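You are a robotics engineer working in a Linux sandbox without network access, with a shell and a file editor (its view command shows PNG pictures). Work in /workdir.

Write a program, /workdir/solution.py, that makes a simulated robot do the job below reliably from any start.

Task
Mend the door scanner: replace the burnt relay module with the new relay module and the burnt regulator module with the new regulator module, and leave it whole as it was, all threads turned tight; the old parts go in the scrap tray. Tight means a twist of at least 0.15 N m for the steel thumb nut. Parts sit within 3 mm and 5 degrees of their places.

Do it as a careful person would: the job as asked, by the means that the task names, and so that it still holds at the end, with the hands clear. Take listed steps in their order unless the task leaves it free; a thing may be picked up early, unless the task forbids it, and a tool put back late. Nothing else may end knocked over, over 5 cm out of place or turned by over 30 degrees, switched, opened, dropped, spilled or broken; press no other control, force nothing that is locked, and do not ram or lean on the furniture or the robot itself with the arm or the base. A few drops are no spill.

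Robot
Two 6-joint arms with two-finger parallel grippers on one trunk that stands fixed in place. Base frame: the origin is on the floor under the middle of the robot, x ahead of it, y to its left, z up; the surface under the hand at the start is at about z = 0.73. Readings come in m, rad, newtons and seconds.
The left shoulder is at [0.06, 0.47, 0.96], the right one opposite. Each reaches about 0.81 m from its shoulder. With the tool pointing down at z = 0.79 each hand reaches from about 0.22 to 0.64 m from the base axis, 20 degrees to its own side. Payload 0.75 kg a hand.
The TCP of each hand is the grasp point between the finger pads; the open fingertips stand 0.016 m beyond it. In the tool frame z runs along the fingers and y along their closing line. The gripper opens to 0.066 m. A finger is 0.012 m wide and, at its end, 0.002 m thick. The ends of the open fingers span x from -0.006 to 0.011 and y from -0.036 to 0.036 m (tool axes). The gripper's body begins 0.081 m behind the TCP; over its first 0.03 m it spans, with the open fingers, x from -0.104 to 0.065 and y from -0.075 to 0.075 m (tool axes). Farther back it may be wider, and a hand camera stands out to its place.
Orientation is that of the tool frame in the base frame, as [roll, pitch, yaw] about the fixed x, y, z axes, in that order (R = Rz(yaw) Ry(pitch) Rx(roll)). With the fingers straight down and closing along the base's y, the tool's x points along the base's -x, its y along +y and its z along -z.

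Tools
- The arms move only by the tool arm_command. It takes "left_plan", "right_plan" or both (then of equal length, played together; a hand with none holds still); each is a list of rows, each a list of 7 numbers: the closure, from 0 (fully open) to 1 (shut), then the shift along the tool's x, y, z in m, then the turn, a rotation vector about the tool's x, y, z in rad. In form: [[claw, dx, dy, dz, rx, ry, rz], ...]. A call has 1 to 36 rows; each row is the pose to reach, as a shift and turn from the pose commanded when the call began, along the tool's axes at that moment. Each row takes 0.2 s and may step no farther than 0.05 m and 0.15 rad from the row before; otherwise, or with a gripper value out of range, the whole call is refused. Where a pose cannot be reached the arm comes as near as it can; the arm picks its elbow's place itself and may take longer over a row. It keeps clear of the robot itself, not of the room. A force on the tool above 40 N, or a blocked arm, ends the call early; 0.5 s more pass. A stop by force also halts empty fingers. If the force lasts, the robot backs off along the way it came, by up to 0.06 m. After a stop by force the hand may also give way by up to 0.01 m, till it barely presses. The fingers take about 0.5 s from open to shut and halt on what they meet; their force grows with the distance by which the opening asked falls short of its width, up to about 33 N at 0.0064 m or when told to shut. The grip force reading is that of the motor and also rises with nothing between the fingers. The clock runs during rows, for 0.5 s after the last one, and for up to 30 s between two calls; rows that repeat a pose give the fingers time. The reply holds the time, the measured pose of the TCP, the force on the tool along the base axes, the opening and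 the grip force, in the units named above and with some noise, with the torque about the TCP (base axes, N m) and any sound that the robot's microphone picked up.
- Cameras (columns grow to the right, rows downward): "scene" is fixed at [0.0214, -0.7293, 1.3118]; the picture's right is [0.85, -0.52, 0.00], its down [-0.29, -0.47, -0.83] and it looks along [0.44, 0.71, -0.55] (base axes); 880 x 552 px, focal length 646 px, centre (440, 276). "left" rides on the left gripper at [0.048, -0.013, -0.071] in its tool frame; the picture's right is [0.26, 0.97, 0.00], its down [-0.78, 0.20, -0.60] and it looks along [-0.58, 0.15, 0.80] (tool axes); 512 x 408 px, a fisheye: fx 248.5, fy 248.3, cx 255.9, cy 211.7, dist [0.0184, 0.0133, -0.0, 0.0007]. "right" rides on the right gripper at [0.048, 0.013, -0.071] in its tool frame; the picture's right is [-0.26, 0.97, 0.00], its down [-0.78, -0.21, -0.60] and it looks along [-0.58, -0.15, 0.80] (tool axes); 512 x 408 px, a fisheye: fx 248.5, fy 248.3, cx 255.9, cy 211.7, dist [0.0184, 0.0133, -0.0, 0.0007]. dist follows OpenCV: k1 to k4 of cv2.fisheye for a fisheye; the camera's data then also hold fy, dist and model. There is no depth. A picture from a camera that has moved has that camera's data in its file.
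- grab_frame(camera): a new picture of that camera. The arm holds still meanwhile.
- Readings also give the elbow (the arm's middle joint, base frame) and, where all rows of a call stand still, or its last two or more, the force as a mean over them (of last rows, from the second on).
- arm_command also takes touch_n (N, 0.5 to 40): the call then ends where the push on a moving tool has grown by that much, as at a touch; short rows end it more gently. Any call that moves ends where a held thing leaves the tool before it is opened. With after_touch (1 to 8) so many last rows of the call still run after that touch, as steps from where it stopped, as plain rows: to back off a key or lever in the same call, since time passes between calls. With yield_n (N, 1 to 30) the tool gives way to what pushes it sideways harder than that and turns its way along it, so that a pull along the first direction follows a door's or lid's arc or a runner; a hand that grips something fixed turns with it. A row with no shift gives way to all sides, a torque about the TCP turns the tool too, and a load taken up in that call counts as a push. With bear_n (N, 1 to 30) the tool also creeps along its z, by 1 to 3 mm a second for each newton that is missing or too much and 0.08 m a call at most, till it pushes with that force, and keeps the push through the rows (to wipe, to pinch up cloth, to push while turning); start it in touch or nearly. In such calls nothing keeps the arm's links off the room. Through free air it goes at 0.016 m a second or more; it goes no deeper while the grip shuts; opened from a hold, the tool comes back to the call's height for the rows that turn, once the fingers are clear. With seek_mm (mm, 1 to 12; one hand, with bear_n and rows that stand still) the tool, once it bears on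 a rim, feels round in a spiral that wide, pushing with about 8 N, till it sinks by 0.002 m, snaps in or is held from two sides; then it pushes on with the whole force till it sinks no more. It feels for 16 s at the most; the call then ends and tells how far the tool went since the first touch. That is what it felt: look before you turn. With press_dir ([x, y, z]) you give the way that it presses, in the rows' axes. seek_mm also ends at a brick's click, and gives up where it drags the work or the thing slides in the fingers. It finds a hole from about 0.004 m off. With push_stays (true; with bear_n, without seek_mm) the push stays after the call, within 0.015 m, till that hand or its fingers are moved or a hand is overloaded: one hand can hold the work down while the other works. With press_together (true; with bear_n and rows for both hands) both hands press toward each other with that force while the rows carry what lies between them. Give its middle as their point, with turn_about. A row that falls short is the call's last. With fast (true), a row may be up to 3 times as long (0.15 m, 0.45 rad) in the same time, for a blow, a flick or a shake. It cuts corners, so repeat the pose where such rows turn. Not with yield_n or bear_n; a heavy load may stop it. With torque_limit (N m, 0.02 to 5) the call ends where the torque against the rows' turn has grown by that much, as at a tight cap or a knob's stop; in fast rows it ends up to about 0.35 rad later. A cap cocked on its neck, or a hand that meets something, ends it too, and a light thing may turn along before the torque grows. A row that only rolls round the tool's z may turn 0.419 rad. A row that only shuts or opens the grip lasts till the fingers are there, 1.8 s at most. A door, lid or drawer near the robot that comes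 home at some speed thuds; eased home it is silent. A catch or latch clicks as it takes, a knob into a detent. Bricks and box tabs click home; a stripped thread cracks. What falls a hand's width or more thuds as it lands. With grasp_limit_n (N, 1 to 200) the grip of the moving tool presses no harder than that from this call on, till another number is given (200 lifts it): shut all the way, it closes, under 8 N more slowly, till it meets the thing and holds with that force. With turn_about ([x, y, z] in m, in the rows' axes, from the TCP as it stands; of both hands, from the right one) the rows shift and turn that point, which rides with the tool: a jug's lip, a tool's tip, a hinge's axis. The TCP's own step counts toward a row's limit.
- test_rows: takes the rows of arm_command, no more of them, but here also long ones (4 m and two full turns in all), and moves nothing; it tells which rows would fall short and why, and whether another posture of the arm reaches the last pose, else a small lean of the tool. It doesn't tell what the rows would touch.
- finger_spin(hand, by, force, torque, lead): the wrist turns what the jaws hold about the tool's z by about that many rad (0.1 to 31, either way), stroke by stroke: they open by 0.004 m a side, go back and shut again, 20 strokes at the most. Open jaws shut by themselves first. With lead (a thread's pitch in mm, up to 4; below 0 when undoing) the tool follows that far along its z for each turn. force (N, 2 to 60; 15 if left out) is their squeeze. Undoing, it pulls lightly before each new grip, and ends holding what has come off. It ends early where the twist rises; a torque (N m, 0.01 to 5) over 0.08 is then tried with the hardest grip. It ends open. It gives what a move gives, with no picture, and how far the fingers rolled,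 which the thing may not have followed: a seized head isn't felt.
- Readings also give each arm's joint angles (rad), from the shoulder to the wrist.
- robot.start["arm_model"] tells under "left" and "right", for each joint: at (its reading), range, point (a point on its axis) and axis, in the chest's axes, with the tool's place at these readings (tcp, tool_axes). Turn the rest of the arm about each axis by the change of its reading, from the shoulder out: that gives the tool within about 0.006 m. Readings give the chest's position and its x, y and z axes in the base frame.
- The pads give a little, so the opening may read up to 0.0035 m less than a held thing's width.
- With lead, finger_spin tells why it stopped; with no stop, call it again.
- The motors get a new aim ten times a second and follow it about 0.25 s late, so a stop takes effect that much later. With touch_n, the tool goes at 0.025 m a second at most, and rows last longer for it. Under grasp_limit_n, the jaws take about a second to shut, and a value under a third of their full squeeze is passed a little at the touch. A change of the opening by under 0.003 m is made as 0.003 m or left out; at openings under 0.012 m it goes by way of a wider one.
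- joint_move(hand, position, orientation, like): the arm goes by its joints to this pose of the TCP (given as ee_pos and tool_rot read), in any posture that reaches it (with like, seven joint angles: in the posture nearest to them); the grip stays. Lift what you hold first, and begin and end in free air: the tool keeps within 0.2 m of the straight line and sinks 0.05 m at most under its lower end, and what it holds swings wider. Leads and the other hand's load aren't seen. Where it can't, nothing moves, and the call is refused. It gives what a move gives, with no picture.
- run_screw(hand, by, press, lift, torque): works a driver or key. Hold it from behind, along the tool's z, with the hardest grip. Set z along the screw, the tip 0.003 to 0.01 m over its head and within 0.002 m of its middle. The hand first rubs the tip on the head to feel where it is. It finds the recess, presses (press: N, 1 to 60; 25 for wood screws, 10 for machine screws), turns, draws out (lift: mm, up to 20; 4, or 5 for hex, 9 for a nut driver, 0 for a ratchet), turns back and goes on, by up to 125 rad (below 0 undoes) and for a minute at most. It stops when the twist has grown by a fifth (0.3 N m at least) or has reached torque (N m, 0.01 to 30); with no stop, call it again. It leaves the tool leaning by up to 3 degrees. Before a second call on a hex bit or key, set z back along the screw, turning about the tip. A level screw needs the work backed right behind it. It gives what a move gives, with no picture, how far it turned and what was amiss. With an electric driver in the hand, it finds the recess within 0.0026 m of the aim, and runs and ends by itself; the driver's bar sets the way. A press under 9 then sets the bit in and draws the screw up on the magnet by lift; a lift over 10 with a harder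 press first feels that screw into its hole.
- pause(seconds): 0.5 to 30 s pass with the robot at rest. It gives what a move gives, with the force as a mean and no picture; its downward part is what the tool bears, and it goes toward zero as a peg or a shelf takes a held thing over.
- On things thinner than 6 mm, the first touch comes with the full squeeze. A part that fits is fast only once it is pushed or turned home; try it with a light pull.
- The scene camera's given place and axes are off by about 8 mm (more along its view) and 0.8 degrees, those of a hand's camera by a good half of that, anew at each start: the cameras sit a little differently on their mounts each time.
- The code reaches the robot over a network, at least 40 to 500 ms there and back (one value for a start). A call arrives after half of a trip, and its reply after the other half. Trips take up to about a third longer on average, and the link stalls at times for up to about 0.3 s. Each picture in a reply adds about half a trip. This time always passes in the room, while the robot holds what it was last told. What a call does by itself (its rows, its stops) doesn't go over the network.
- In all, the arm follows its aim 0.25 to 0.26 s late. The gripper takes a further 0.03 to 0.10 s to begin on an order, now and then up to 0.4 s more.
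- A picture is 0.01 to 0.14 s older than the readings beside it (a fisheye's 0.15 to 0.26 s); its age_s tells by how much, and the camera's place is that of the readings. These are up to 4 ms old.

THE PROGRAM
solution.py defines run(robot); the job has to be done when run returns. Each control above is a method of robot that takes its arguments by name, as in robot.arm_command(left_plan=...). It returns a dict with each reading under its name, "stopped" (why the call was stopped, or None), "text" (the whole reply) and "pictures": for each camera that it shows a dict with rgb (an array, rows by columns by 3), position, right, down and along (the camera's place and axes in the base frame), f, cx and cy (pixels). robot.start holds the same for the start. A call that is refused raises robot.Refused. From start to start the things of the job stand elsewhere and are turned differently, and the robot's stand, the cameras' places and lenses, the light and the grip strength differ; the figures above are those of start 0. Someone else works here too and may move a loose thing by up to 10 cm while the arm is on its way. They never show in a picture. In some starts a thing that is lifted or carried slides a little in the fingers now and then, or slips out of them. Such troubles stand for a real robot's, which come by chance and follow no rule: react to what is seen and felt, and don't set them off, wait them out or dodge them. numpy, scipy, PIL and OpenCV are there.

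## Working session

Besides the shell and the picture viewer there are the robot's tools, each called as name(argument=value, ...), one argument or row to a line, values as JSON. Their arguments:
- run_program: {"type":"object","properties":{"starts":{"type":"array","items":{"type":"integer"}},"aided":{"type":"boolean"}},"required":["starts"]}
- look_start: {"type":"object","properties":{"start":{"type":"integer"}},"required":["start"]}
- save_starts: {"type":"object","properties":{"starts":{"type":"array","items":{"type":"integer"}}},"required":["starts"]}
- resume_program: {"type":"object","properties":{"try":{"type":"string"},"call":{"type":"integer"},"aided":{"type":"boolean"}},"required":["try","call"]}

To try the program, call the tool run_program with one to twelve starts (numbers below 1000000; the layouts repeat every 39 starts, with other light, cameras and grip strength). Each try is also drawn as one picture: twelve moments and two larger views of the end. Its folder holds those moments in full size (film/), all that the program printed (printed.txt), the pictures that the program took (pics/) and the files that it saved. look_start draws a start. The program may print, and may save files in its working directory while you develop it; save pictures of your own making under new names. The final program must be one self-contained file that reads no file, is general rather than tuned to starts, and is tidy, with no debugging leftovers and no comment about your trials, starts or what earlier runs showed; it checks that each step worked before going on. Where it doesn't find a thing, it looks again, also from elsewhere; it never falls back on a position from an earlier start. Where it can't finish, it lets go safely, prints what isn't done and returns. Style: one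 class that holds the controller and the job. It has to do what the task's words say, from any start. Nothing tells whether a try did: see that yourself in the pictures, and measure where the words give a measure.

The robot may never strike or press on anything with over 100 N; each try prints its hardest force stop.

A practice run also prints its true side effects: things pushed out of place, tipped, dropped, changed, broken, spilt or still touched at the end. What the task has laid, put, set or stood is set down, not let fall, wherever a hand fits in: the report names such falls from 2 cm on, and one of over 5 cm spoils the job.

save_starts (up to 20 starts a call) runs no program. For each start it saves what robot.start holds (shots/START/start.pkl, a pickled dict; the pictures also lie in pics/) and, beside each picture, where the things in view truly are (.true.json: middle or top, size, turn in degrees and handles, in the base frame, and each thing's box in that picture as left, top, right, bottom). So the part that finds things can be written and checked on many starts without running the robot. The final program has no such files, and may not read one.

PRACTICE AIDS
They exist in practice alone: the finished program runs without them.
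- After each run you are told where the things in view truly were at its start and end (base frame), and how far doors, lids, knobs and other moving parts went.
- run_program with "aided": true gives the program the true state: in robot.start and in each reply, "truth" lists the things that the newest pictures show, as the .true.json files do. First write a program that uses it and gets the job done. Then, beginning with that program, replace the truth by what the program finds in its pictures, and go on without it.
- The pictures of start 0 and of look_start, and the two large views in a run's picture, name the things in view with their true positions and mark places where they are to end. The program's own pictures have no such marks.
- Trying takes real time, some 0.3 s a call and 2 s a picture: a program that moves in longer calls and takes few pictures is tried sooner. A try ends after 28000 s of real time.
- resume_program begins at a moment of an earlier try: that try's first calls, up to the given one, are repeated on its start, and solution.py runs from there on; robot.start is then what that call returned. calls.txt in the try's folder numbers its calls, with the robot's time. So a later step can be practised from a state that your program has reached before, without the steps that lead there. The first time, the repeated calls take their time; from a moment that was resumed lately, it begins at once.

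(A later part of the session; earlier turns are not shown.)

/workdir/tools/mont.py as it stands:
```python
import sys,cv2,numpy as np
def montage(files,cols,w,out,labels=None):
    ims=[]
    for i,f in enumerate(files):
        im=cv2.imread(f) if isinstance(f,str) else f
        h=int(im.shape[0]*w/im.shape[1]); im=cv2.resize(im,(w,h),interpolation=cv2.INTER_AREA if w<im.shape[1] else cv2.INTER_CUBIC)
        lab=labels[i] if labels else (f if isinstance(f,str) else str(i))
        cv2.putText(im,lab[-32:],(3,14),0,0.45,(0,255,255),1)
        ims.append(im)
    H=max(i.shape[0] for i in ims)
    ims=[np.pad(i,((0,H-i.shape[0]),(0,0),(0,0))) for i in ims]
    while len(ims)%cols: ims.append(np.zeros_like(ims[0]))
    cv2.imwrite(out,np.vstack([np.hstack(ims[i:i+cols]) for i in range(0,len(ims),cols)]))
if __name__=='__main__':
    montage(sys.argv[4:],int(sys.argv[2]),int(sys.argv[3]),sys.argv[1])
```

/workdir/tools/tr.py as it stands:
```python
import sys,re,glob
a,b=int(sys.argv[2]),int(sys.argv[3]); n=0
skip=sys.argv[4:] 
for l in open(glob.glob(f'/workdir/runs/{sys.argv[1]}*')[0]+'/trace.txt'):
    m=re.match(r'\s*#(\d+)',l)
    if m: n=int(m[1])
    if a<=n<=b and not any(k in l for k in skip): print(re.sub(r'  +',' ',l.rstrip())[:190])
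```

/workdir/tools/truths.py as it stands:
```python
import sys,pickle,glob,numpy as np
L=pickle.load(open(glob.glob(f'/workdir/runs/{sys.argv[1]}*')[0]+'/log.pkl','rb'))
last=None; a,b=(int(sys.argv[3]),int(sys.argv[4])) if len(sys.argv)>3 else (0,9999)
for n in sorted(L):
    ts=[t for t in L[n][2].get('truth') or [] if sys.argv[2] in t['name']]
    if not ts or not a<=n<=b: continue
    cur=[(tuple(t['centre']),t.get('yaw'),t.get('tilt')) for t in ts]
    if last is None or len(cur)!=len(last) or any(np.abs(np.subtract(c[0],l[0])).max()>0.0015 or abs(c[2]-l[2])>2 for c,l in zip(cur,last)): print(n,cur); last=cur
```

run_program(
  starts=[42,52,53,54,55,56,57,58],
  aided=true,
)

```text
start 42: the program ran to its end; ended at 3092 s after 1304 calls; force stops 0; side effects: door plate was pushed out of place; picture: runs/038_start42/film.png
truly, at the start (base frame, m): scanner cover middle [0.419, -0.015, 0.774], turned -90.0 degrees; new relay module middle [0.419, 0.154, 0.753], turned 164.0 degrees; new regulator module middle [0.27, 0.307, 0.753], turned -100.0 degrees; steel thumb nut middle [0.418, 0.051, 0.808], turned -90.0 degrees; steel thumb nut middle [0.419, -0.081, 0.808], turned -90.0 degrees; door scrap top [0.329, -0.315, 0.745], turned -90.0 degrees; scanner back plate middle [0.419, -0.015, 0.776], turned -90.0 degrees; grey project board middle [0.406, -0.015, 0.735], turned -90.0 degrees; scrap tray middle [0.329, -0.315, 0.755], turned -90.0 degrees; leaflet middle [0.676, -0.015, 0.863], turned -90.0 degrees
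truly, at the end (base frame, m): module clamp middle [0.366, 0.002, 0.766], turned -87.0 degrees; coil board middle [0.366, 0.001, 0.787], turned -87.0 degrees; scanner cover middle [0.458, -0.095, 0.768], turned -122.0 degrees; new relay module middle [0.365, 0.029, 0.763], turned -87.0 degrees; new regulator module middle [0.368, -0.028, 0.763], turned -87.0 degrees; steel thumb nut middle [0.335, 0.17, 0.748], turned 166.0 degrees; steel thumb nut middle [0.373, -0.17, 0.748], turned 146.0 degrees; burnt relay module middle [0.33, -0.281, 0.757], turned -91.0 degrees; burnt regulator module middle [0.331, -0.345, 0.757], turned -179.0 degrees; door scrap top [0.33, -0.315, 0.745], turned -90.0 degrees; scrap tray middle [0.33, -0.315, 0.755], turned -90.0 degrees; scanner back plate middle [0.367, 0.001, 0.776], turned -87.0 degrees; grey project board middle [0.406, -0.015, 0.735], turned -90.0 degrees
SUMMARY
#488 Trouble: the burnt regulator was DROPPED
#665 Trouble: the cover was DROPPED
#749 Trouble: can't find the cover
#837 Trouble: can't find the cover
#922 Trouble: can't find the cover
#1018 Trouble: can't find the cover
#1112 Trouble: can't find the cover
#1201 Trouble: can't find the cover
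#1298 Trouble: can't find the cover
#1304 Not done: put the cover back; screw the left nut tight; screw the right nut tight; put the scanner back in its place
END calls 1304 time 3092.0 cpu 920.333753137

start 52: the program ran to its end; ended at 1475 s after 984 calls; force stops 0; side effects: none; picture: runs/038_start52/film.png
truly, at the start (base frame, m): scanner cover middle [0.468, 0.035, 0.774], turned -90.0 degrees; new relay module middle [0.302, 0.186, 0.753], turned 91.0 degrees; new regulator module middle [0.375, 0.337, 0.753], turned 112.0 degrees; steel thumb nut middle [0.468, 0.101, 0.808], turned -90.0 degrees; steel thumb nut middle [0.468, -0.031, 0.808], turned -90.0 degrees; door scrap top [0.379, -0.265, 0.745], turned -90.0 degrees; scanner back plate middle [0.468, 0.035, 0.776], turned -90.0 degrees; scrap tray middle [0.379, -0.265, 0.755], turned -90.0 degrees; grey project board middle [0.456, 0.035, 0.735], turned -90.0 degrees; leaflet middle [0.733, 0.048, 0.863], turned -88.0 degrees
truly, at the end (base frame, m): scanner cover middle [0.469, 0.036, 0.774], turned -90.0 degrees; steel thumb nut middle [0.47, 0.101, 0.808], turned -96.0 degrees; steel thumb nut middle [0.469, -0.031, 0.808], turned -45.0 degrees; burnt relay module middle [0.379, -0.231, 0.757], turned -90.0 degrees; burnt regulator module middle [0.378, -0.295, 0.757], turned -90.0 degrees; door scrap top [0.379, -0.265, 0.745], turned -90.0 degrees; scrap tray middle [0.379, -0.265, 0.755], turned -90.0 degrees; scanner back plate middle [0.47, 0.035, 0.776], turned -90.0 degrees; grey project board middle [0.456, 0.035, 0.735], turned -90.0 degrees
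SUMMARY
#409 Trouble: the new relay was DROPPED
#554 Trouble: the clamp was DROPPED
#615 Trouble: the coil board isn't where it was
#729 Trouble: the left nut was DROPPED
#984 The scanner is mended.
END calls 984 time 1475.4 cpu 170.704532491

start 53: the program ran to its end; ended at 1671 s after 1011 calls; force stops 0; side effects: none; picture: runs/038_start53/film.png
truly, at the start (base frame, m): scanner cover middle [0.468, 0.035, 0.774], turned -90.0 degrees; new relay module middle [0.306, 0.126, 0.753], turned 67.0 degrees; new regulator module middle [0.294, 0.31, 0.748], turned 170.0 degrees; steel thumb nut middle [0.468, 0.101, 0.808], turned -90.0 degrees; steel thumb nut middle [0.468, -0.031, 0.808], turned -90.0 degrees; door scrap top [0.379, -0.265, 0.745], turned -90.0 degrees; scanner back plate middle [0.468, 0.035, 0.776], turned -90.0 degrees; grey project board middle [0.456, 0.035, 0.735], turned -90.0 degrees; scrap tray middle [0.379, -0.265, 0.755], turned -90.0 degrees; leaflet middle [0.728, 0.042, 0.863], turned -90.0 degrees
truly, at the end (base frame, m): scanner cover middle [0.468, 0.036, 0.774], turned -90.0 degrees; steel thumb nut middle [0.468, 0.101, 0.808], turned 148.0 degrees; steel thumb nut middle [0.467, -0.031, 0.808], turned -39.0 degrees; burnt relay module middle [0.381, -0.231, 0.757], turned -90.0 degrees; burnt regulator module middle [0.38, -0.296, 0.757], turned -91.0 degrees; door scrap top [0.379, -0.265, 0.745], turned -90.0 degrees; scrap tray middle [0.379, -0.265, 0.755], turned -90.0 degrees; scanner back plate middle [0.467, 0.035, 0.776], turned -90.0 degrees; grey project board middle [0.456, 0.035, 0.735], turned -90.0 degrees
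SUMMARY
#297 Trouble: the right nut was DROPPED
#564 Trouble: the clamp was DROPPED
#722 Trouble: the left nut was DROPPED
#1011 The scanner is mended.
END calls 1011 time 1670.7 cpu 210.873474944

start 54: the program ran to its end; ended at 1562 s after 939 calls; force stops 0; side effects: none; picture: runs/038_start54/film.png
truly, at the start (base frame, m): scanner cover middle [0.418, 0.035, 0.774], turned -90.0 degrees; new relay module middle [0.318, 0.171, 0.753], turned -76.0 degrees; new regulator module middle [0.29, 0.267, 0.753], turned 25.0 degrees; steel thumb nut middle [0.418, 0.101, 0.808], turned -90.0 degrees; steel thumb nut middle [0.418, -0.031, 0.808], turned -90.0 degrees; door scrap top [0.329, -0.265, 0.745], turned -90.0 degrees; scanner back plate middle [0.418, 0.035, 0.776], turned -90.0 degrees; grey project board middle [0.406, 0.035, 0.735], turned -90.0 degrees; scrap tray middle [0.329, -0.265, 0.755], turned -90.0 degrees; leaflet middle [0.686, 0.075, 0.863], turned -90.0 degrees
truly, at the end (base frame, m): scanner cover middle [0.418, 0.035, 0.774], turned -91.0 degrees; steel thumb nut middle [0.419, 0.101, 0.808], turned -88.0 degrees; steel thumb nut middle [0.415, -0.031, 0.808], turned 8.0 degrees; burnt relay module middle [0.329, -0.23, 0.757], turned -90.0 degrees; burnt regulator module middle [0.329, -0.295, 0.757], turned -90.0 degrees; door scrap top [0.329, -0.265, 0.745], turned -90.0 degrees; scrap tray middle [0.329, -0.265, 0.755], turned -90.0 degrees; scanner back plate middle [0.417, 0.035, 0.776], turned -91.0 degrees; grey project board middle [0.406, 0.035, 0.735], turned -90.0 degrees; leaflet middle [0.686, 0.075, 0.863], turned -90.0 degrees
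SUMMARY
#555 Trouble: the coil board was DROPPED
#666 Trouble: the left nut was DROPPED
#790 Trouble: the right nut was DROPPED
#939 The scanner is mended.
END calls 939 time 1561.6 cpu 196.36919515099999

start 55: the program ran to its end; ended at 6239 s after 4859 calls; force stops 0; side effects: door plate was pushed out of place; picture: runs/038_start55/film.png
truly, at the start (base frame, m): scanner cover middle [0.468, 0.035, 0.774], turned -90.0 degrees; new relay module middle [0.306, 0.194, 0.751], turned 166.0 degrees; new regulator module middle [0.381, 0.35, 0.753], turned -139.0 degrees; steel thumb nut middle [0.468, 0.101, 0.808], turned -90.0 degrees; steel thumb nut middle [0.468, -0.031, 0.808], turned -90.0 degrees; door scrap top [0.379, -0.265, 0.745], turned -90.0 degrees; scanner back plate middle [0.468, 0.035, 0.776], turned -90.0 degrees; grey project board middle [0.456, 0.035, 0.735], turned -90.0 degrees; scrap tray middle [0.379, -0.265, 0.755], turned -90.0 degrees; leaflet middle [0.726, 0.035, 0.863], turned -90.0 degrees
truly, at the end (base frame, m): 
SUMMARY
#489 Trouble: the new relay doesn't go in
#572 Trouble: the new relay doesn't go in
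#707 Trouble: the new regulator was DROPPED
#877 Trouble: the coil board was DROPPED
#1110 Trouble: the cover was DROPPED
#1250 Trouble: the fingers missed the cover
#1410 Trouble: the fingers missed the cover
#1588 Trouble: the cover isn't where it was
#1642 Trouble: the cover isn't where it was
#3279 Trouble: no hand can bring the cover to its place
#4623 Trouble: no hand can bring the cover to its place
#4852 Trouble: the fingers missed the cover
#4859 Not done: put the cover back; screw the left nut tight; screw the right nut tight; put the scanner back in its place
END calls 4859 time 6238.4 cpu 1338.046364866

start 56: the program ran to its end; ended at 2097 s after 1209 calls; force stops 0; side effects: none; picture: runs/038_start56/film.png
truly, at the start (base frame, m): scanner cover middle [0.468, 0.035, 0.774], turned -90.0 degrees; new relay module middle [0.463, 0.173, 0.753], turned -71.0 degrees; new regulator module middle [0.31, 0.309, 0.753], turned 107.0 degrees; steel thumb nut middle [0.468, 0.101, 0.808], turned -90.0 degrees; steel thumb nut middle [0.468, -0.031, 0.808], turned -90.0 degrees; door scrap top [0.379, -0.265, 0.745], turned -90.0 degrees; scrap tray middle [0.379, -0.265, 0.755], turned -90.0 degrees; scanner back plate middle [0.468, 0.035, 0.776], turned -90.0 degrees; grey project board middle [0.456, 0.035, 0.735], turned -90.0 degrees; leaflet middle [0.73, 0.06, 0.863], turned -90.0 degrees
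truly, at the end (base frame, m): scanner cover middle [0.469, 0.036, 0.774], turned -90.0 degrees; steel thumb nut middle [0.47, 0.102, 0.808], turned -73.0 degrees; steel thumb nut middle [0.47, -0.03, 0.808], turned -136.0 degrees; burnt relay module middle [0.378, -0.232, 0.757], turned -90.0 degrees; burnt regulator module middle [0.38, -0.296, 0.757], turned -90.0 degrees; door scrap top [0.379, -0.265, 0.745], turned -90.0 degrees; scrap tray middle [0.379, -0.265, 0.755], turned -90.0 degrees; scanner back plate middle [0.47, 0.036, 0.776], turned -90.0 degrees; grey project board middle [0.456, 0.035, 0.735], turned -90.0 degrees
SUMMARY
#198 Trouble: the left nut was DROPPED
#212 Trouble: no hand gets at the left nut
#239 Trouble: the left nut has slipped out of the fingers
#256 Trouble: no hand gets at the left nut
#284 Trouble: the fingers missed the left nut
#313 Trouble: the new relay was DROPPED
#353 Trouble: the left nut isn't where it was
#559 Trouble: the right nut was DROPPED
#728 Trouble: the new relay isn't where it was
#1209 The scanner is mended.
END calls 1209 time 2096.9 cpu 472.408271802

start 57: the program ran to its end; ended at 3560 s after 1306 calls; force stops 0; side effects: door plate was pushed out of place; picture: runs/038_start57/film.png
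truly, at the start (base frame, m): scanner cover middle [0.468, 0.035, 0.774], turned -90.0 degrees; new relay module middle [0.278, 0.16, 0.743], turned 76.0 degrees; new regulator module middle [0.425, 0.275, 0.753], turned 81.0 degrees; steel thumb nut middle [0.469, 0.101, 0.808], turned -90.0 degrees; steel thumb nut middle [0.469, -0.031, 0.808], turned -90.0 degrees; door scrap top [0.379, -0.265, 0.745], turned -90.0 degrees; scrap tray middle [0.379, -0.265, 0.755], turned -90.0 degrees; scanner back plate middle [0.468, 0.035, 0.776], turned -90.0 degrees; grey project board middle [0.456, 0.035, 0.735], turned -90.0 degrees; leaflet middle [0.726, 0.035, 0.863], turned -90.0 degrees
truly, at the end (base frame, m): module clamp middle [0.563, -0.214, 0.76], turned -90.0 degrees; coil board middle [0.494, -0.109, 0.748], turned -90.0 degrees; scanner cover middle [0.522, 0.245, 0.768], turned -91.0 degrees; new relay module middle [0.342, 0.213, 0.753], turned -45.0 degrees; new regulator module middle [0.425, 0.275, 0.753], turned 81.0 degrees; steel thumb nut middle [0.411, 0.166, 0.748], turned 170.0 degrees; steel thumb nut middle [0.428, -0.14, 0.748], turned 145.0 degrees; burnt relay module middle [0.379, -0.15, 0.753], turned -89.0 degrees; burnt regulator module middle [0.375, -0.027, 0.763], turned -90.0 degrees; door scrap top [0.378, -0.265, 0.745], turned -90.0 degrees; scrap tray middle [0.378, -0.265, 0.755], turned -90.0 degrees; grey project board middle [0.456, 0.035, 0.735], turned -90.0 degrees; scanner back plate middle [0.374, 0.002, 0.776], turned -90.0 degrees
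SUMMARY
#67 Trouble: the left hand fell short
#353 Trouble: the right nut was DROPPED
#480 Trouble: the burnt relay was DROPPED
#598 Trouble: can't find the burnt relay
#656 Trouble: the burnt relay isn't where it was
#791 Trouble: can't find the burnt relay
#928 Trouble: can't find the burnt relay
#1058 Trouble: can't find the burnt relay
#1178 Trouble: can't find the burnt relay
#1300 Trouble: can't find the burnt relay
#1306 Not done: put the burnt relay in the tray; plug in the new relay; put the burnt regulator in the tray; plug in the new regulator; put the clamp back; 
END calls 1306 time 3559.6 cpu 1524.367103438

start 58: the program ran to its end; ended at 1431 s after 858 calls; force stops 0; side effects: door plate was pushed out of place; picture: runs/038_start58/film.png
truly, at the start (base frame, m): scanner cover middle [0.468, 0.035, 0.774], turned -90.0 degrees; new relay module middle [0.33, 0.134, 0.753], turned 102.0 degrees; new regulator module middle [0.408, 0.291, 0.753], turned -22.0 degrees; steel thumb nut middle [0.468, 0.101, 0.808], turned -90.0 degrees; steel thumb nut middle [0.468, -0.031, 0.808], turned -90.0 degrees; door scrap top [0.379, -0.265, 0.745], turned -90.0 degrees; scrap tray middle [0.379, -0.265, 0.755], turned -90.0 degrees; scanner back plate middle [0.468, 0.035, 0.776], turned -90.0 degrees; grey project board middle [0.456, 0.035, 0.735], turned -90.0 degrees; leaflet middle [0.73, 0.007, 0.863], turned -91.0 degrees
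truly, at the end (base frame, m): module clamp middle [0.371, 0.002, 0.766], turned -90.0 degrees; coil board middle [0.371, 0.003, 0.787], turned -90.0 degrees; scanner cover middle [0.316, 0.057, 0.775], turned -116.0 degrees; new relay module middle [0.37, 0.031, 0.763], turned -90.0 degrees; new regulator module middle [0.371, -0.026, 0.763], turned -90.0 degrees; steel thumb nut middle [0.375, 0.22, 0.748], turned -160.0 degrees; steel thumb nut middle [0.484, -0.235, 0.748], turned 130.0 degrees; burnt relay module middle [0.378, -0.23, 0.757], turned -90.0 degrees; burnt regulator module middle [0.377, -0.295, 0.757], turned -90.0 degrees; door scrap top [0.378, -0.265, 0.745], turned -90.0 degrees; scrap tray middle [0.378, -0.265, 0.755], turned -90.0 degrees; grey project board middle [0.456, 0.035, 0.735], turned -90.0 degrees; scanner back plate middle [0.371, 0.003, 0.776], turned -90.0 degrees
SUMMARY
#581 Trouble: the clamp was DROPPED
#732 Trouble: the cover was DROPPED
#771 Trouble: no hand gets at the cover
#783 Trouble: no hand gets at the cover
#806 Trouble: no hand gets at the cover
#818 Trouble: no hand gets at the cover
#830 Trouble: no hand gets at the cover
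#843 Trouble: no hand gets at the cover
#856 Trouble: no hand gets at the cover
#858 Not done: put the cover back; screw the left nut tight; screw the right nut tight; put the scanner back in its place
END calls 858 time 1431.3 cpu 244.634320365
```

```bash
cd /workdir; python3 tools/tr.py 038_start42 655 700 settle grip | head -50; python3 tools/truths.py 038_start42 cover 660 700 | head -5; python3 tools/rp.py 038_start42 3 672 676 679 682 686 690
```

```text
#655 see r cover: ok 1.0 d[-0. -0.1 -0.1][-0. 0. 0.] (491.9,-110.1,0.0|-0.2,t0) err[ 0.9 -1.1 0. ] dyaw -0.2 tilt 0
#657 see r cover: ok 0.98 d[-0.2 -0. 0.2][-0. -0. 0.] (491.7,-110.0,0.0|-0.2,t0) err[ 0.7 -1. 0. ] dyaw -0.2 tilt 0
#662 slip_on right cover (0.0,0.0,-735.0|0.0,t0)
#663 INJECT drop cover at (491.7,-110.0,76.9|-0.4,t1) row 5 of 11
Trouble: the cover was DROPPED
#665 free_hands
#665 lose cover
#673 look_over right [347. -22. 852.] 0.17 0
#676 guesses cover 2.7s 0.31(351.6,-22.3,76.6|2.9,t1) 0.26(516.3,-100.2,29.3|-0.5,t87) 0.22(513.5,-158.8,31.7|0.7,t88) 0.21(547.8,-159.5,54.6|66.0,t179)
#676 look_over right [347. -22. 852.] 0.17 2
#678 guesses cover 2.6s 0.39(223.4,-107.0,51.2|6.0,t172) 0.31(353.2,-13.5,80.2|2.9,t7) 0.20(357.5,10.2,11.7|2.7,t5) 0.19(194.6,-105.4,31.0|-0.4,t96)
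#678 look_over right [347. -22. 852.] 0.17 -2
#681 guesses cover 2.7s 0.28(65.2,138.9,33.2|-0.7,t95) 0.25(94.1,156.5,52.3|102.4,t179) 0.21(383.0,3.9,11.1|3.2,t15) 0.20(92.5,6.0,51.7|94.9,t179)
#681 look_over left [380. 160.] 0.17 0
#685 guesses cover 2.3s 0.27(551.2,-81.8,55.0|48.0,t177) 0.25(516.6,-72.1,33.1|-2.4,t91) 0.23(518.7,-158.6,30.9|0.1,t91) 0.23(365.3,-2.7,17.2|3.6,t4)
#685 look_over right [ 380. -160.] 0.17 0
#688 guesses cover 2.4s 0.29(362.7,-20.3,-1.3|4.2,t6) 0.25(561.0,-288.2,85.8|119.6,t176) 0.18(515.3,69.2,30.1|0.3,t99) 0.18(552.6,76.3,48.3|34.4,t173)
#688 look_over left [360. 340.] 0.17 0
#691 guesses cover 2.5s 0.41(371.9,403.0,53.9|103.7,t180) 0.40(372.5,371.4,32.0|89.1,t93) 0.28(547.1,232.8,91.1|71.8,t91) 0.28(544.6,322.2,54.4|-19.6,t179)
#691 look_over right [ 360. -340.] 0.17 0
#694 guesses cover 2.4s 0.46(547.0,-161.0,54.4|-126.3,t179) 0.43(512.1,-166.0,32.0|-3.5,t88) 0.29(578.5,-360.1,53.5|-22.9,t178) 0.28(553.1,-382.1,33.2|49.6,t93)
#694 inspect cover (547.0,-161.0,54.4|-126.3,t179)
#694 look_over right [ 547. -161. 768.] 0.134 -1.2
#697 look_over right [ 547. -161. 768.] 0.134 1.2
#699 guesses cover 4.3s 0.33(555.7,-70.0,92.2|4.6,t86) 0.22(583.5,-187.1,76.6|-83.5,t70) 0.20(580.0,-0.9,119.7|0.0,t138) 0.16(579.4,-141.0,17.9|0.2,t38)
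#699 trial 0.23 0.03 r0.42 r0.12 misfit 15.0 (555.5,-70.1,93.1|5.1,t86)
#699 trial 0.08 0.02 r0.37 r0.07 misfit 5.5 (583.5,-187.1,76.6|-83.5,t70)
#699 trial 0.20 0.17 r0.35 r0.00 misfit 17.3 (580.0,-0.9,119.7|0.0,t138)
#699 trial 0.11 0.13 r0.23 r0.10 misfit 4.1 (579.4,-141.0,17.9|0.2,t38)
#699 guesses cover 4.1s 0.50(447.8,-327.5,62.8|4.5,t138) 0.47(460.3,-327.3,54.9|171.6,t176) 0.45(432.7,-321.5,33.7|1.0,t94) 0.40(374.3,-359.7,71.6|91.8,t103)
#699 trial 0.19 0.05 r0.00 r0.81 misfit 0.5 (447.8,-327.5,62.8|4.5,t138)
#699 trial 0.21 0.02 r0.00 r0.73 misfit 4.6 (460.4,-326.9,54.9|-168.8,t176)
#699 trial 0.18 0.04 r0.00 r0.75 misfit 1.7 (432.7,-321.5,33.7|1.0,t94)
#699 trial 0.14 0.00 r0.00 r0.64 misfit 2.7 (374.3,-359.7,71.6|91.8,t103)
#699 inspected cover False (347.2,-22.0,83.5|2.4,t0) None err[-110.8 72.9 83.6] dyaw 34.4 tilt 180
#699 look_over left [500. 200.] 0.17 0
660 [((0.491, -0.109, 0.768), -90.0, 0)]
663 [((0.491, -0.109, 0.845), -90.0, 1)]
664 [((0.431, -0.078, 0.781), -122.0, 130)]
665 [((0.458, -0.095, 0.768), -122.0, 180)]
```

View /workdir/view/m1.png

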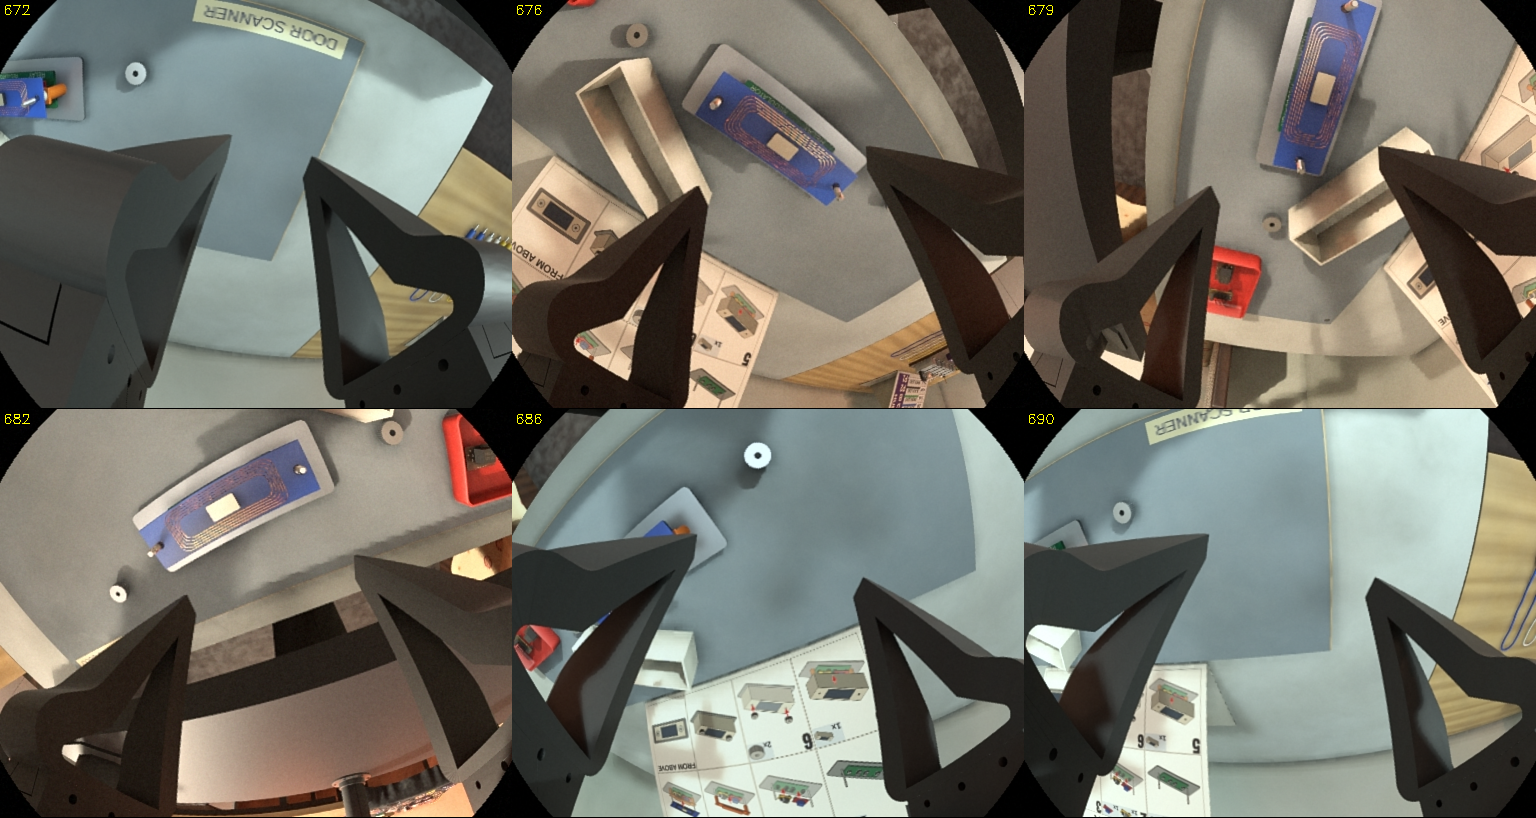

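```bash
cd /workdir && python3 tools/tr.py 038_start58 728 772 settle grip TEST | cut -c1-170| head -50; python3 tools/truths.py 038_start58 cover 728 770 | head -5; echo; python3 tools/truths.py 038_start55 cover 1105 1700 | head -50 | cut -c1-80 | awk 'NR%3==1'; python3 tools/truths.py 038_start57 "burnt relay" 470 700 | head
```

```text
#729 slip_on left cover (0.0,0.0,-735.0|0.0,t0)
#730 INJECT drop cover at (496.5,109.2,84.3|-0.2,t1) row 8 of 11
Trouble: the cover was DROPPED
#732 free_hands
#732 lose cover
#740 look_over left [314. 0. 856.] 0.17 0
#743 guesses cover 2.7s 0.76(340.4,43.5,39.4|-29.3,t101) 0.63(309.8,51.0,47.4|12.3,t170) 0.28(339.9,24.6,47.1|2.7,t7) 0.25(359.9,18.3,31.2|1.2,t9)
#743 inspect cover (340.4,43.5,39.4|-29.3,t101)
#743 look_over left [316. 55. 775.] 0.162 -1.2
#745 look_over left [316. 55. 775.] 0.162 1.2
#747 see l left: NO 0.57 d[ 0. -0. -0.][0. 0. 0.] (316.7,54.1,161.7|-127.5,t180)
#747 guesses cover 4.8s 0.79(341.1,44.0,39.0|-29.1,t100) 0.50(312.8,56.4,69.7|-45.4,t162) 0.50(313.7,55.3,56.9|-75.6,t172) 0.49(311.9,52.7,62.7|-55.2,t167)
#747 trial 0.94 0.87 r0.63 r0.50 misfit 0.0 (341.2,43.9,39.2|-29.0,t100)
#747 trial 0.38 0.29 r0.58 r0.46 misfit 3.9 (312.4,56.7,68.5|-47.6,t163)
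#747 trial 0.41 0.40 r0.60 r0.49 misfit 4.8 (314.1,55.3,57.0|-71.7,t172)
#747 trial 0.39 0.38 r0.60 r0.49 misfit 3.2 (313.2,53.3,59.6|-58.6,t169)
#747 guesses cover 4.7s 0.68(340.9,43.7,38.3|-28.8,t100) 0.63(347.4,51.1,52.8|-28.1,t102) 0.55(307.3,48.0,48.6|6.6,t169) 0.47(322.5,64.1,82.4|56.7,t171)
#747 trial 0.85 0.94 r0.63 r0.51 misfit 0.0 (341.2,44.0,39.1|-28.9,t100)
#747 trial 0.79 0.68 r0.60 r0.51 misfit 0.0 (340.0,46.2,37.5|-29.0,t93)
#747 trial 0.62 0.25 r0.61 r0.49 misfit 9.2 (308.4,47.2,48.8|8.5,t168)
#747 trial 0.59 0.70 r0.60 r0.51 misfit 0.0 (314.4,56.4,63.8|2.5,t170)
#747 inspected cover True (341.2,43.9,39.2|-29.0,t100) None err[ 1.2 -1.6 0.2] dyaw -3.0 tilt 100
#747 put_aside cover
#749 plan cover 40 goals 0.8s None
#751 plan left nut 232 goals 0.2s left w23 o43 grasp[0. 0. 4.] at(390.5,174.4,4.0|0.0,t180) goal(371.9,218.0,0.0|0.0,t0) hand(371.9,218.0,4.0|0.0,t180)
#751 pick left nut
#753 see l left nut: ok 0.82 d[ 0. 0.3 -0. ][0. 0. 0.] (390.5,174.7,0.0|-42.1,t0) err[-1.5 0.7 0. ] dyaw 69.9 tilt 0
#755 see l left nut: ok 0.77 d[-0.2 0. -0. ][ 0. 0. -0.] (390.3,174.7,0.0|-42.1,t0) err[-1.7 0.7 0. ] dyaw 69.9 tilt 0
#761 set_down left left nut (371.9,218.0,0.0|0.0,t0)
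#764 see l left nut: ok 0.91 d[1. 0. 1.3][ 0. -0.2 0. ] (373.4,216.9,19.9|-0.0,t0) err[-1.7 -0.1 -0.1] dyaw 70.0 tilt 1
#766 release left left nut None (372.2,219.8,0.0|0.0,t0)
#770 see l left nut: ok 0.83 d[0.2 0. 0. ][-0. 0. -0.] (372.4,219.9,0.0|0.0,t0) err[-2.6 -0.1 0. ] dyaw 70.0 tilt 0
#770 put_aside cover
#771 plan cover 36 goals 0.8s None
#771 lose cover
Trouble: no hand gets at the cover
#771 free_hands
728 [((0.493, 0.11, 0.768), -91.0, 0)]
729 [((0.495, 0.109, 0.768), -91.0, 0)]
730 [((0.496, 0.109, 0.849), -91.0, 0)]
731 [((0.316, 0.056, 0.775), -116.0, 100)]

1105 [((0.506, 0.132, 0.768), -89.0, 0)]
1250 [((0.492, 0.088, 0.773), -95.0, 96)]
1410 [((0.477, 0.094, 0.773), -94.0, 96)]
1498 [((0.465, 0.1, 0.834), -88.0, 91)]
1502 [((0.456, 0.25, 0.794), 94.0, 44)]
1507 [((0.426, 0.252, 0.77), 94.0, 90)]
1687 [((0.44, 0.252, 0.843), 51.0, 66)]
1691 [((0.456, 0.247, 0.803), -84.0, 140)]
470 [((0.374, 0.03, 0.763), -90.0, 0)]
475 [((0.375, 0.031, 0.766), -90.0, 0)]
476 [((0.375, 0.031, 0.79), -90.0, 0)]
478 [((0.376, 0.032, 0.836), -89.0, 1)]
479 [((0.379, -0.15, 0.753), -89.0, 0)]
```

```bash
cd /workdir && python3 tools/tr.py 038_start55 1105 1420 settle grip TEST trial match guesses look_over | cut -c1-190| head -80
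```

```text
#1107 slip_on left cover (0.0,0.0,-735.0|0.0,t0)
#1108 INJECT drop cover at (502.8,128.6,83.0|0.5,t1) row 3 of 11
Trouble: the cover was DROPPED
#1110 free_hands
#1110 lose cover
#1121 inspect cover (463.0,84.0,29.6|-1.9,t88)
#1125 inspected cover True (464.1,83.4,29.1|-2.2,t90) None err[-2.9 -4.8 0.2] dyaw -0.2 tilt 90
#1125 put_aside cover
#1238 plan cover 42 goals 4.3s left w54 o66 grasp[ 3.1 -3.9 27. ] at(490.9,78.3,26.2|88.0,t128) goal(432.3,358.0,56.2|0.0,t44) hand(445.9,340.4,72.3|-142.1,t134)
#1238 pick cover
#1241 see l cover: ok 1.0 d[-0.6 -1.2 0.3][ 0.1 0.2 -0.2] (463.7,82.4,29.2|-2.3,t90) err[-3.3 -5.8 0.3] dyaw -0.3 tilt 90
#1243 see l cover: ok 0.86 d[-0.1 0.1 0.3][0.1 0.1 0. ] (463.6,82.5,29.4|-2.2,t90) err[-3.4 -5.8 0.4] dyaw -0.2 tilt 90
#1250 lose cover
Trouble: the fingers missed the cover
#1250 free_hands
#1261 inspect cover (447.1,85.8,38.7|-1.3,t88)
#1265 inspected cover True (450.6,87.7,29.3|-0.8,t90) None err[-3.3 -4.7 0.3] dyaw -0.8 tilt 90
#1265 put_aside cover
#1398 plan cover 42 goals 5.2s left w54 o66 grasp[ 3.1 -3.9 27. ] at(477.5,83.4,26.2|88.9,t128) goal(432.3,358.0,56.2|0.0,t44) hand(445.9,340.4,72.3|-142.1,t134)
#1398 pick cover
#1401 see l cover: ok 1.0 d[ 0.5 -1. -0.2][ 0.2 -0.1 0. ] (451.1,86.9,29.2|-0.6,t90) err[-2.9 -5.6 0.2] dyaw -0.6 tilt 90
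#1403 see l cover: ok 0.77 d[-0.9 0. 0.3][ 0.1 0.3 -0.1] (450.3,86.9,29.3|-0.7,t90) err[-3.7 -5.6 0.2] dyaw -0.7 tilt 90
#1410 lose cover
Trouble: the fingers missed the cover
#1410 free_hands
```

```bash
cd /workdir && python3 tools/tr.py 038_start57 478 660 settle grip TEST match look_over | cut -c1-170| head -70; python3 tools/rp.py 038_start57 3 490 494 497 
```

```text
#478 INJECT drop burnt relay at (373.2,29.9,84.2|0.9,t0) row 8 of 13
 #479 HEARD thud
Trouble: the burnt relay was DROPPED
#480 free_hands
#480 lose burnt relay
#494 guesses burnt relay 5.3s 0.49(580.2,-216.1,26.7|38.7,t179) 0.49(580.2,-216.1,26.7|-146.5,t179) 0.40(341.7,-324.2,-2.8|-0.1,t1) 0.38(340.0,-325.2,-0.7|-179.4,t0)
#494 inspect burnt relay (580.2,-216.1,26.7|38.7,t179)
#499 guesses burnt relay 5.8s 0.40(564.1,-276.6,24.6|179.2,t138) 0.40(564.8,-276.6,24.3|2.5,t137) 0.29(598.9,-253.0,12.2|177.0,t27) 0.28(567.2,-276.7,29.1|-0.2,t1)
#499 trial 0.02 0.04 r0.79 r0.88 misfit 0.0 (564.1,-276.6,24.6|179.2,t138)
#499 trial 0.03 0.00 r0.77 r0.87 misfit 0.1 (564.8,-276.6,24.3|2.5,t137)
#499 trial 0.09 0.06 r0.49 r0.74 misfit 2.6 (598.9,-253.0,12.2|177.0,t27)
#499 trial 0.16 0.05 r0.43 r0.65 misfit 0.0 (567.2,-276.7,29.1|-0.2,t1)
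#499 guesses burnt relay 5.5s 0.41(595.8,-255.7,10.6|-179.9,t29) 0.40(596.5,-255.5,11.6|-0.8,t28) 0.40(601.5,-255.8,-2.6|179.9,t3) 0.39(596.5,-274.6,10.7|-180.0,t29)
#499 trial 0.05 0.05 r0.43 r0.77 misfit 0.4 (595.8,-255.7,10.6|-179.9,t29)
#499 trial 0.04 0.05 r0.46 r0.75 misfit 1.6 (596.5,-255.5,11.6|-0.8,t28)
#499 trial 0.10 0.04 r0.41 r0.72 misfit 3.0 (601.5,-255.8,-2.6|179.9,t3)
#499 trial 0.04 0.04 r0.43 r0.75 misfit 0.5 (596.5,-274.6,10.7|-180.0,t29)
#499 inspected burnt relay False (380.0,-211.2,90.7|0.5,t1) None err[ 0.8 -61.2 90.6] dyaw -0.5 tilt 0
#501 guesses burnt relay 5.2s 0.34(343.0,-303.8,30.2|0.0,t1) 0.33(343.3,-303.9,30.2|180.0,t0) 0.30(338.5,-326.6,-0.1|179.9,t0) 0.29(338.5,-299.3,23.7|-6.3,t180)
#504 guesses burnt relay 5.4s 0.36(337.5,-321.8,0.7|-0.0,t0) 0.34(337.2,-317.0,24.3|-60.4,t180) 0.34(337.6,-321.9,0.7|179.9,t0) 0.33(248.9,-399.5,1.7|-179.6,t1)
#508 guesses burnt relay 4.4s 0.37(477.6,109.4,84.7|63.2,t179) 0.35(240.0,-52.5,-4.1|179.8,t1) 0.34(243.1,-58.2,24.0|-83.1,t179) 0.34(477.6,110.0,84.2|136.7,t179)
#511 guesses burnt relay 5.0s 0.52(542.2,-159.8,55.9|-88.5,t178) 0.52(542.0,-159.8,55.7|83.2,t178) 0.44(582.3,-273.3,25.7|8.7,t179) 0.40(546.1,-159.1,32.1|-76.7,t1)
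#511 inspect burnt relay (542.2,-159.8,55.9|-88.5,t178)
#515 guesses burnt relay 4.5s 0.39(571.3,-158.8,18.1|-90.4,t77) 0.37(564.6,-160.7,24.0|179.9,t138) 0.36(565.1,-160.8,24.5|0.3,t137) 0.35(571.1,-158.1,19.5|89.9,t78)
#515 trial 0.12 0.04 r0.67 r0.77 misfit 3.7 (571.3,-158.8,18.1|-90.4,t77)
#515 trial 0.05 0.04 r0.73 r0.79 misfit 0.3 (564.6,-160.7,24.0|179.9,t138)
#515 trial 0.04 0.06 r0.71 r0.78 misfit 0.0 (565.1,-160.8,24.5|0.3,t137)
#515 trial 0.10 0.15 r0.63 r0.72 misfit 2.3 (571.1,-158.1,19.5|89.9,t78)
#515 guesses burnt relay 5.0s 0.43(567.1,-170.5,24.1|-179.3,t138) 0.42(567.0,-170.5,23.9|1.7,t137) 0.40(566.1,-166.0,48.4|-0.9,t0) 0.38(549.9,-165.9,34.7|178.7,t48)
#515 trial 0.06 0.08 r0.72 r0.81 misfit 0.3 (567.1,-170.5,24.1|-179.3,t138)
#515 trial 0.04 0.04 r0.71 r0.80 misfit 0.5 (567.0,-170.5,23.9|1.7,t137)
#515 trial 0.12 0.09 r0.46 r0.70 misfit 9.5 (566.1,-166.0,48.4|-0.9,t0)
#515 trial 0.11 0.06 r0.48 r0.62 misfit 0.0 (549.9,-165.9,34.7|178.7,t48)
#515 inspected burnt relay False (380.0,-211.2,90.7|0.5,t1) None err[ 0.8 -61.2 90.6] dyaw -0.5 tilt 0
#519 guesses burnt relay 4.3s 0.42(337.2,228.0,26.7|-135.3,t2) 0.42(337.2,228.1,27.2|45.6,t3) 0.36(239.2,178.2,21.4|-17.2,t178) 0.34(239.2,178.1,21.6|165.7,t179)
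#522 guesses burnt relay 4.7s 0.65(377.9,-154.2,0.8|0.4,t0) 0.53(377.5,-154.2,0.5|-179.8,t0) 0.35(469.0,-567.6,-1.6|-89.7,t1) 0.34(469.0,-567.6,-1.6|90.2,t1)
#522 inspect burnt relay (377.9,-154.2,0.8|0.4,t0)
#526 guesses burnt relay 5.6s 0.38(335.4,-215.7,23.5|136.2,t179) 0.38(346.6,-214.7,16.5|149.5,t96) 0.37(335.8,-215.7,23.1|44.6,t180) 0.37(353.9,-217.7,18.3|-148.7,t76)
#526 trial 0.06 0.02 r0.67 r0.70 misfit 0.4 (335.4,-215.7,23.5|136.2,t179)
#526 trial 0.06 0.02 r0.71 r0.78 misfit 0.0 (346.6,-214.7,16.5|149.5,t96)
#526 trial 0.06 0.00 r0.68 r0.71 misfit 0.8 (335.8,-215.7,23.1|44.6,t180)
#526 trial 0.08 0.05 r0.66 r0.63 misfit 3.3 (353.9,-217.7,18.3|-148.7,t76)
#526 guesses burnt relay 5.3s 0.54(377.7,-153.0,0.7|1.4,t1) 0.51(375.5,-153.9,32.4|-174.6,t138) 0.50(379.3,-153.2,0.2|-178.8,t2) 0.48(376.7,-152.3,24.3|145.3,t175)
#526 trial 0.35 0.14 r0.31 r0.69 misfit 0.6 (377.7,-153.0,0.7|1.5,t1)
#526 trial 0.28 0.16 r0.35 r0.73 misfit 7.5 (375.4,-154.2,32.3|-172.9,t139)
#526 trial 0.41 0.06 r0.35 r0.69 misfit 3.0 (379.5,-153.6,-1.0|-177.6,t5)
#526 trial 0.30 0.09 r0.24 r0.65 misfit 0.2 (376.6,-152.3,25.1|164.8,t174)
#526 inspected burnt relay False (380.0,-211.2,90.7|0.5,t1) None err[ 0.8 -61.2 90.6] dyaw -0.5 tilt 0
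#529 guesses burnt relay 4.7s 0.49(382.0,3.2,54.5|17.0,t179) 0.47(383.0,-3.6,30.7|-179.6,t1) 0.45(382.7,-4.1,32.3|-0.0,t1) 0.39(382.7,3.0,55.1|57.3,t179)
#529 inspect burnt relay (382.0,3.2,54.5|17.0,t179)
#533 guesses burnt relay 5.6s 0.45(378.4,-29.8,28.4|176.2,t140) 0.44(365.0,-2.7,54.1|5.1,t139) 0.42(370.0,-24.4,55.2|177.4,t137) 0.42(369.6,-34.0,42.0|-177.8,t33)
#533 trial 0.31 0.22 r0.62 r0.60 misfit 0.0 (374.1,-28.0,38.2|169.6,t139)
#533 trial 0.31 0.08 r0.60 r0.50 misfit 3.2 (364.5,-2.6,55.9|4.7,t139)
#533 trial 0.25 0.03 r0.60 r0.48 misfit 0.0 (370.3,-25.0,53.4|176.0,t135)
#533 trial 0.27 0.03 r0.63 r0.53 misfit 0.0 (370.2,-34.1,40.6|-177.5,t33)
#533 guesses burnt relay 5.6s 0.48(379.5,-5.7,39.4|-1.4,t29) 0.47(378.0,-16.6,28.7|-0.5,t1) 0.47(380.4,-7.2,43.9|178.5,t36) 0.46(378.7,-16.6,28.8|-179.5,t1)
#533 trial 0.32 0.03 r0.49 r0.65 misfit 0.0 (379.7,-5.5,38.6|-2.7,t30)
#533 trial 0.30 0.08 r0.51 r0.61 misfit 0.0 (378.0,-15.6,30.6|-1.8,t3)
#533 trial 0.26 0.07 r0.51 r0.70 misfit 0.0 (380.8,-6.7,44.7|177.9,t37)
#533 trial 0.32 0.09 r0.53 r0.59 misfit 0.0 (378.9,-16.1,29.7|-179.1,t1)
#533 inspected burnt relay False (380.0,-211.2,90.7|0.5,t1) None err[ 0.8 -61.2 90.6] dyaw -0.5 tilt 0
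#537 guesses burnt relay 4.9s 0.39(384.0,-57.1,50.7|120.8,t178) 0.37(385.4,-52.7,19.4|-179.8,t1) 0.35(383.9,-51.0,27.9|-0.2,t1) 0.33(372.4,28.1,20.6|0.6,t1)
#540 guesses burnt relay 4.5s 0.60(364.1,-14.6,26.5|14.2,t2) 0.47(359.1,-6.1,52.2|15.0,t178) 0.46(364.3,-15.0,27.9|-165.5,t0) 0.46(359.5,-5.7,51.4|169.8,t178)
#540 inspect burnt relay (364.1,-14.6,26.5|14.2,t2)
#546 guesses burnt relay 5.7s 0.38(373.3,-17.0,58.2|1.5,t147) 0.38(374.9,-19.8,56.5|-178.8,t143) 0.36(369.7,-37.5,56.0|-0.2,t141) 0.35(375.6,-40.6,22.7|179.3,t78)
#546 trial 0.27 0.07 r0.48 r0.56 misfit 0.0 (373.1,-16.7,57.4|3.7,t147)
#546 trial 0.21 0.09 r0.51 r0.55 misfit 0.0 (374.9,-20.4,59.2|-175.0,t142)
#546 trial 0.21 0.09 r0.50 r0.63 misfit 0.0 (369.7,-37.6,56.0|0.9,t141)
#546 trial 0.27 0.00 r0.42 r0.72 misfit 0.0 (375.4,-40.6,22.7|179.8,t78)
#546 guesses burnt relay 5.4s 0.52(376.1,-27.1,25.5|176.8,t137) 0.50(367.2,-23.8,28.6|-163.8,t83) 0.47(365.9,-16.0,53.8|-173.2,t135) 0.47(367.6,-9.2,48.9|15.7,t138)Exception ignored on flushing sys.stdout:
BrokenPipeError: [Errno 32] Broken pipe
```

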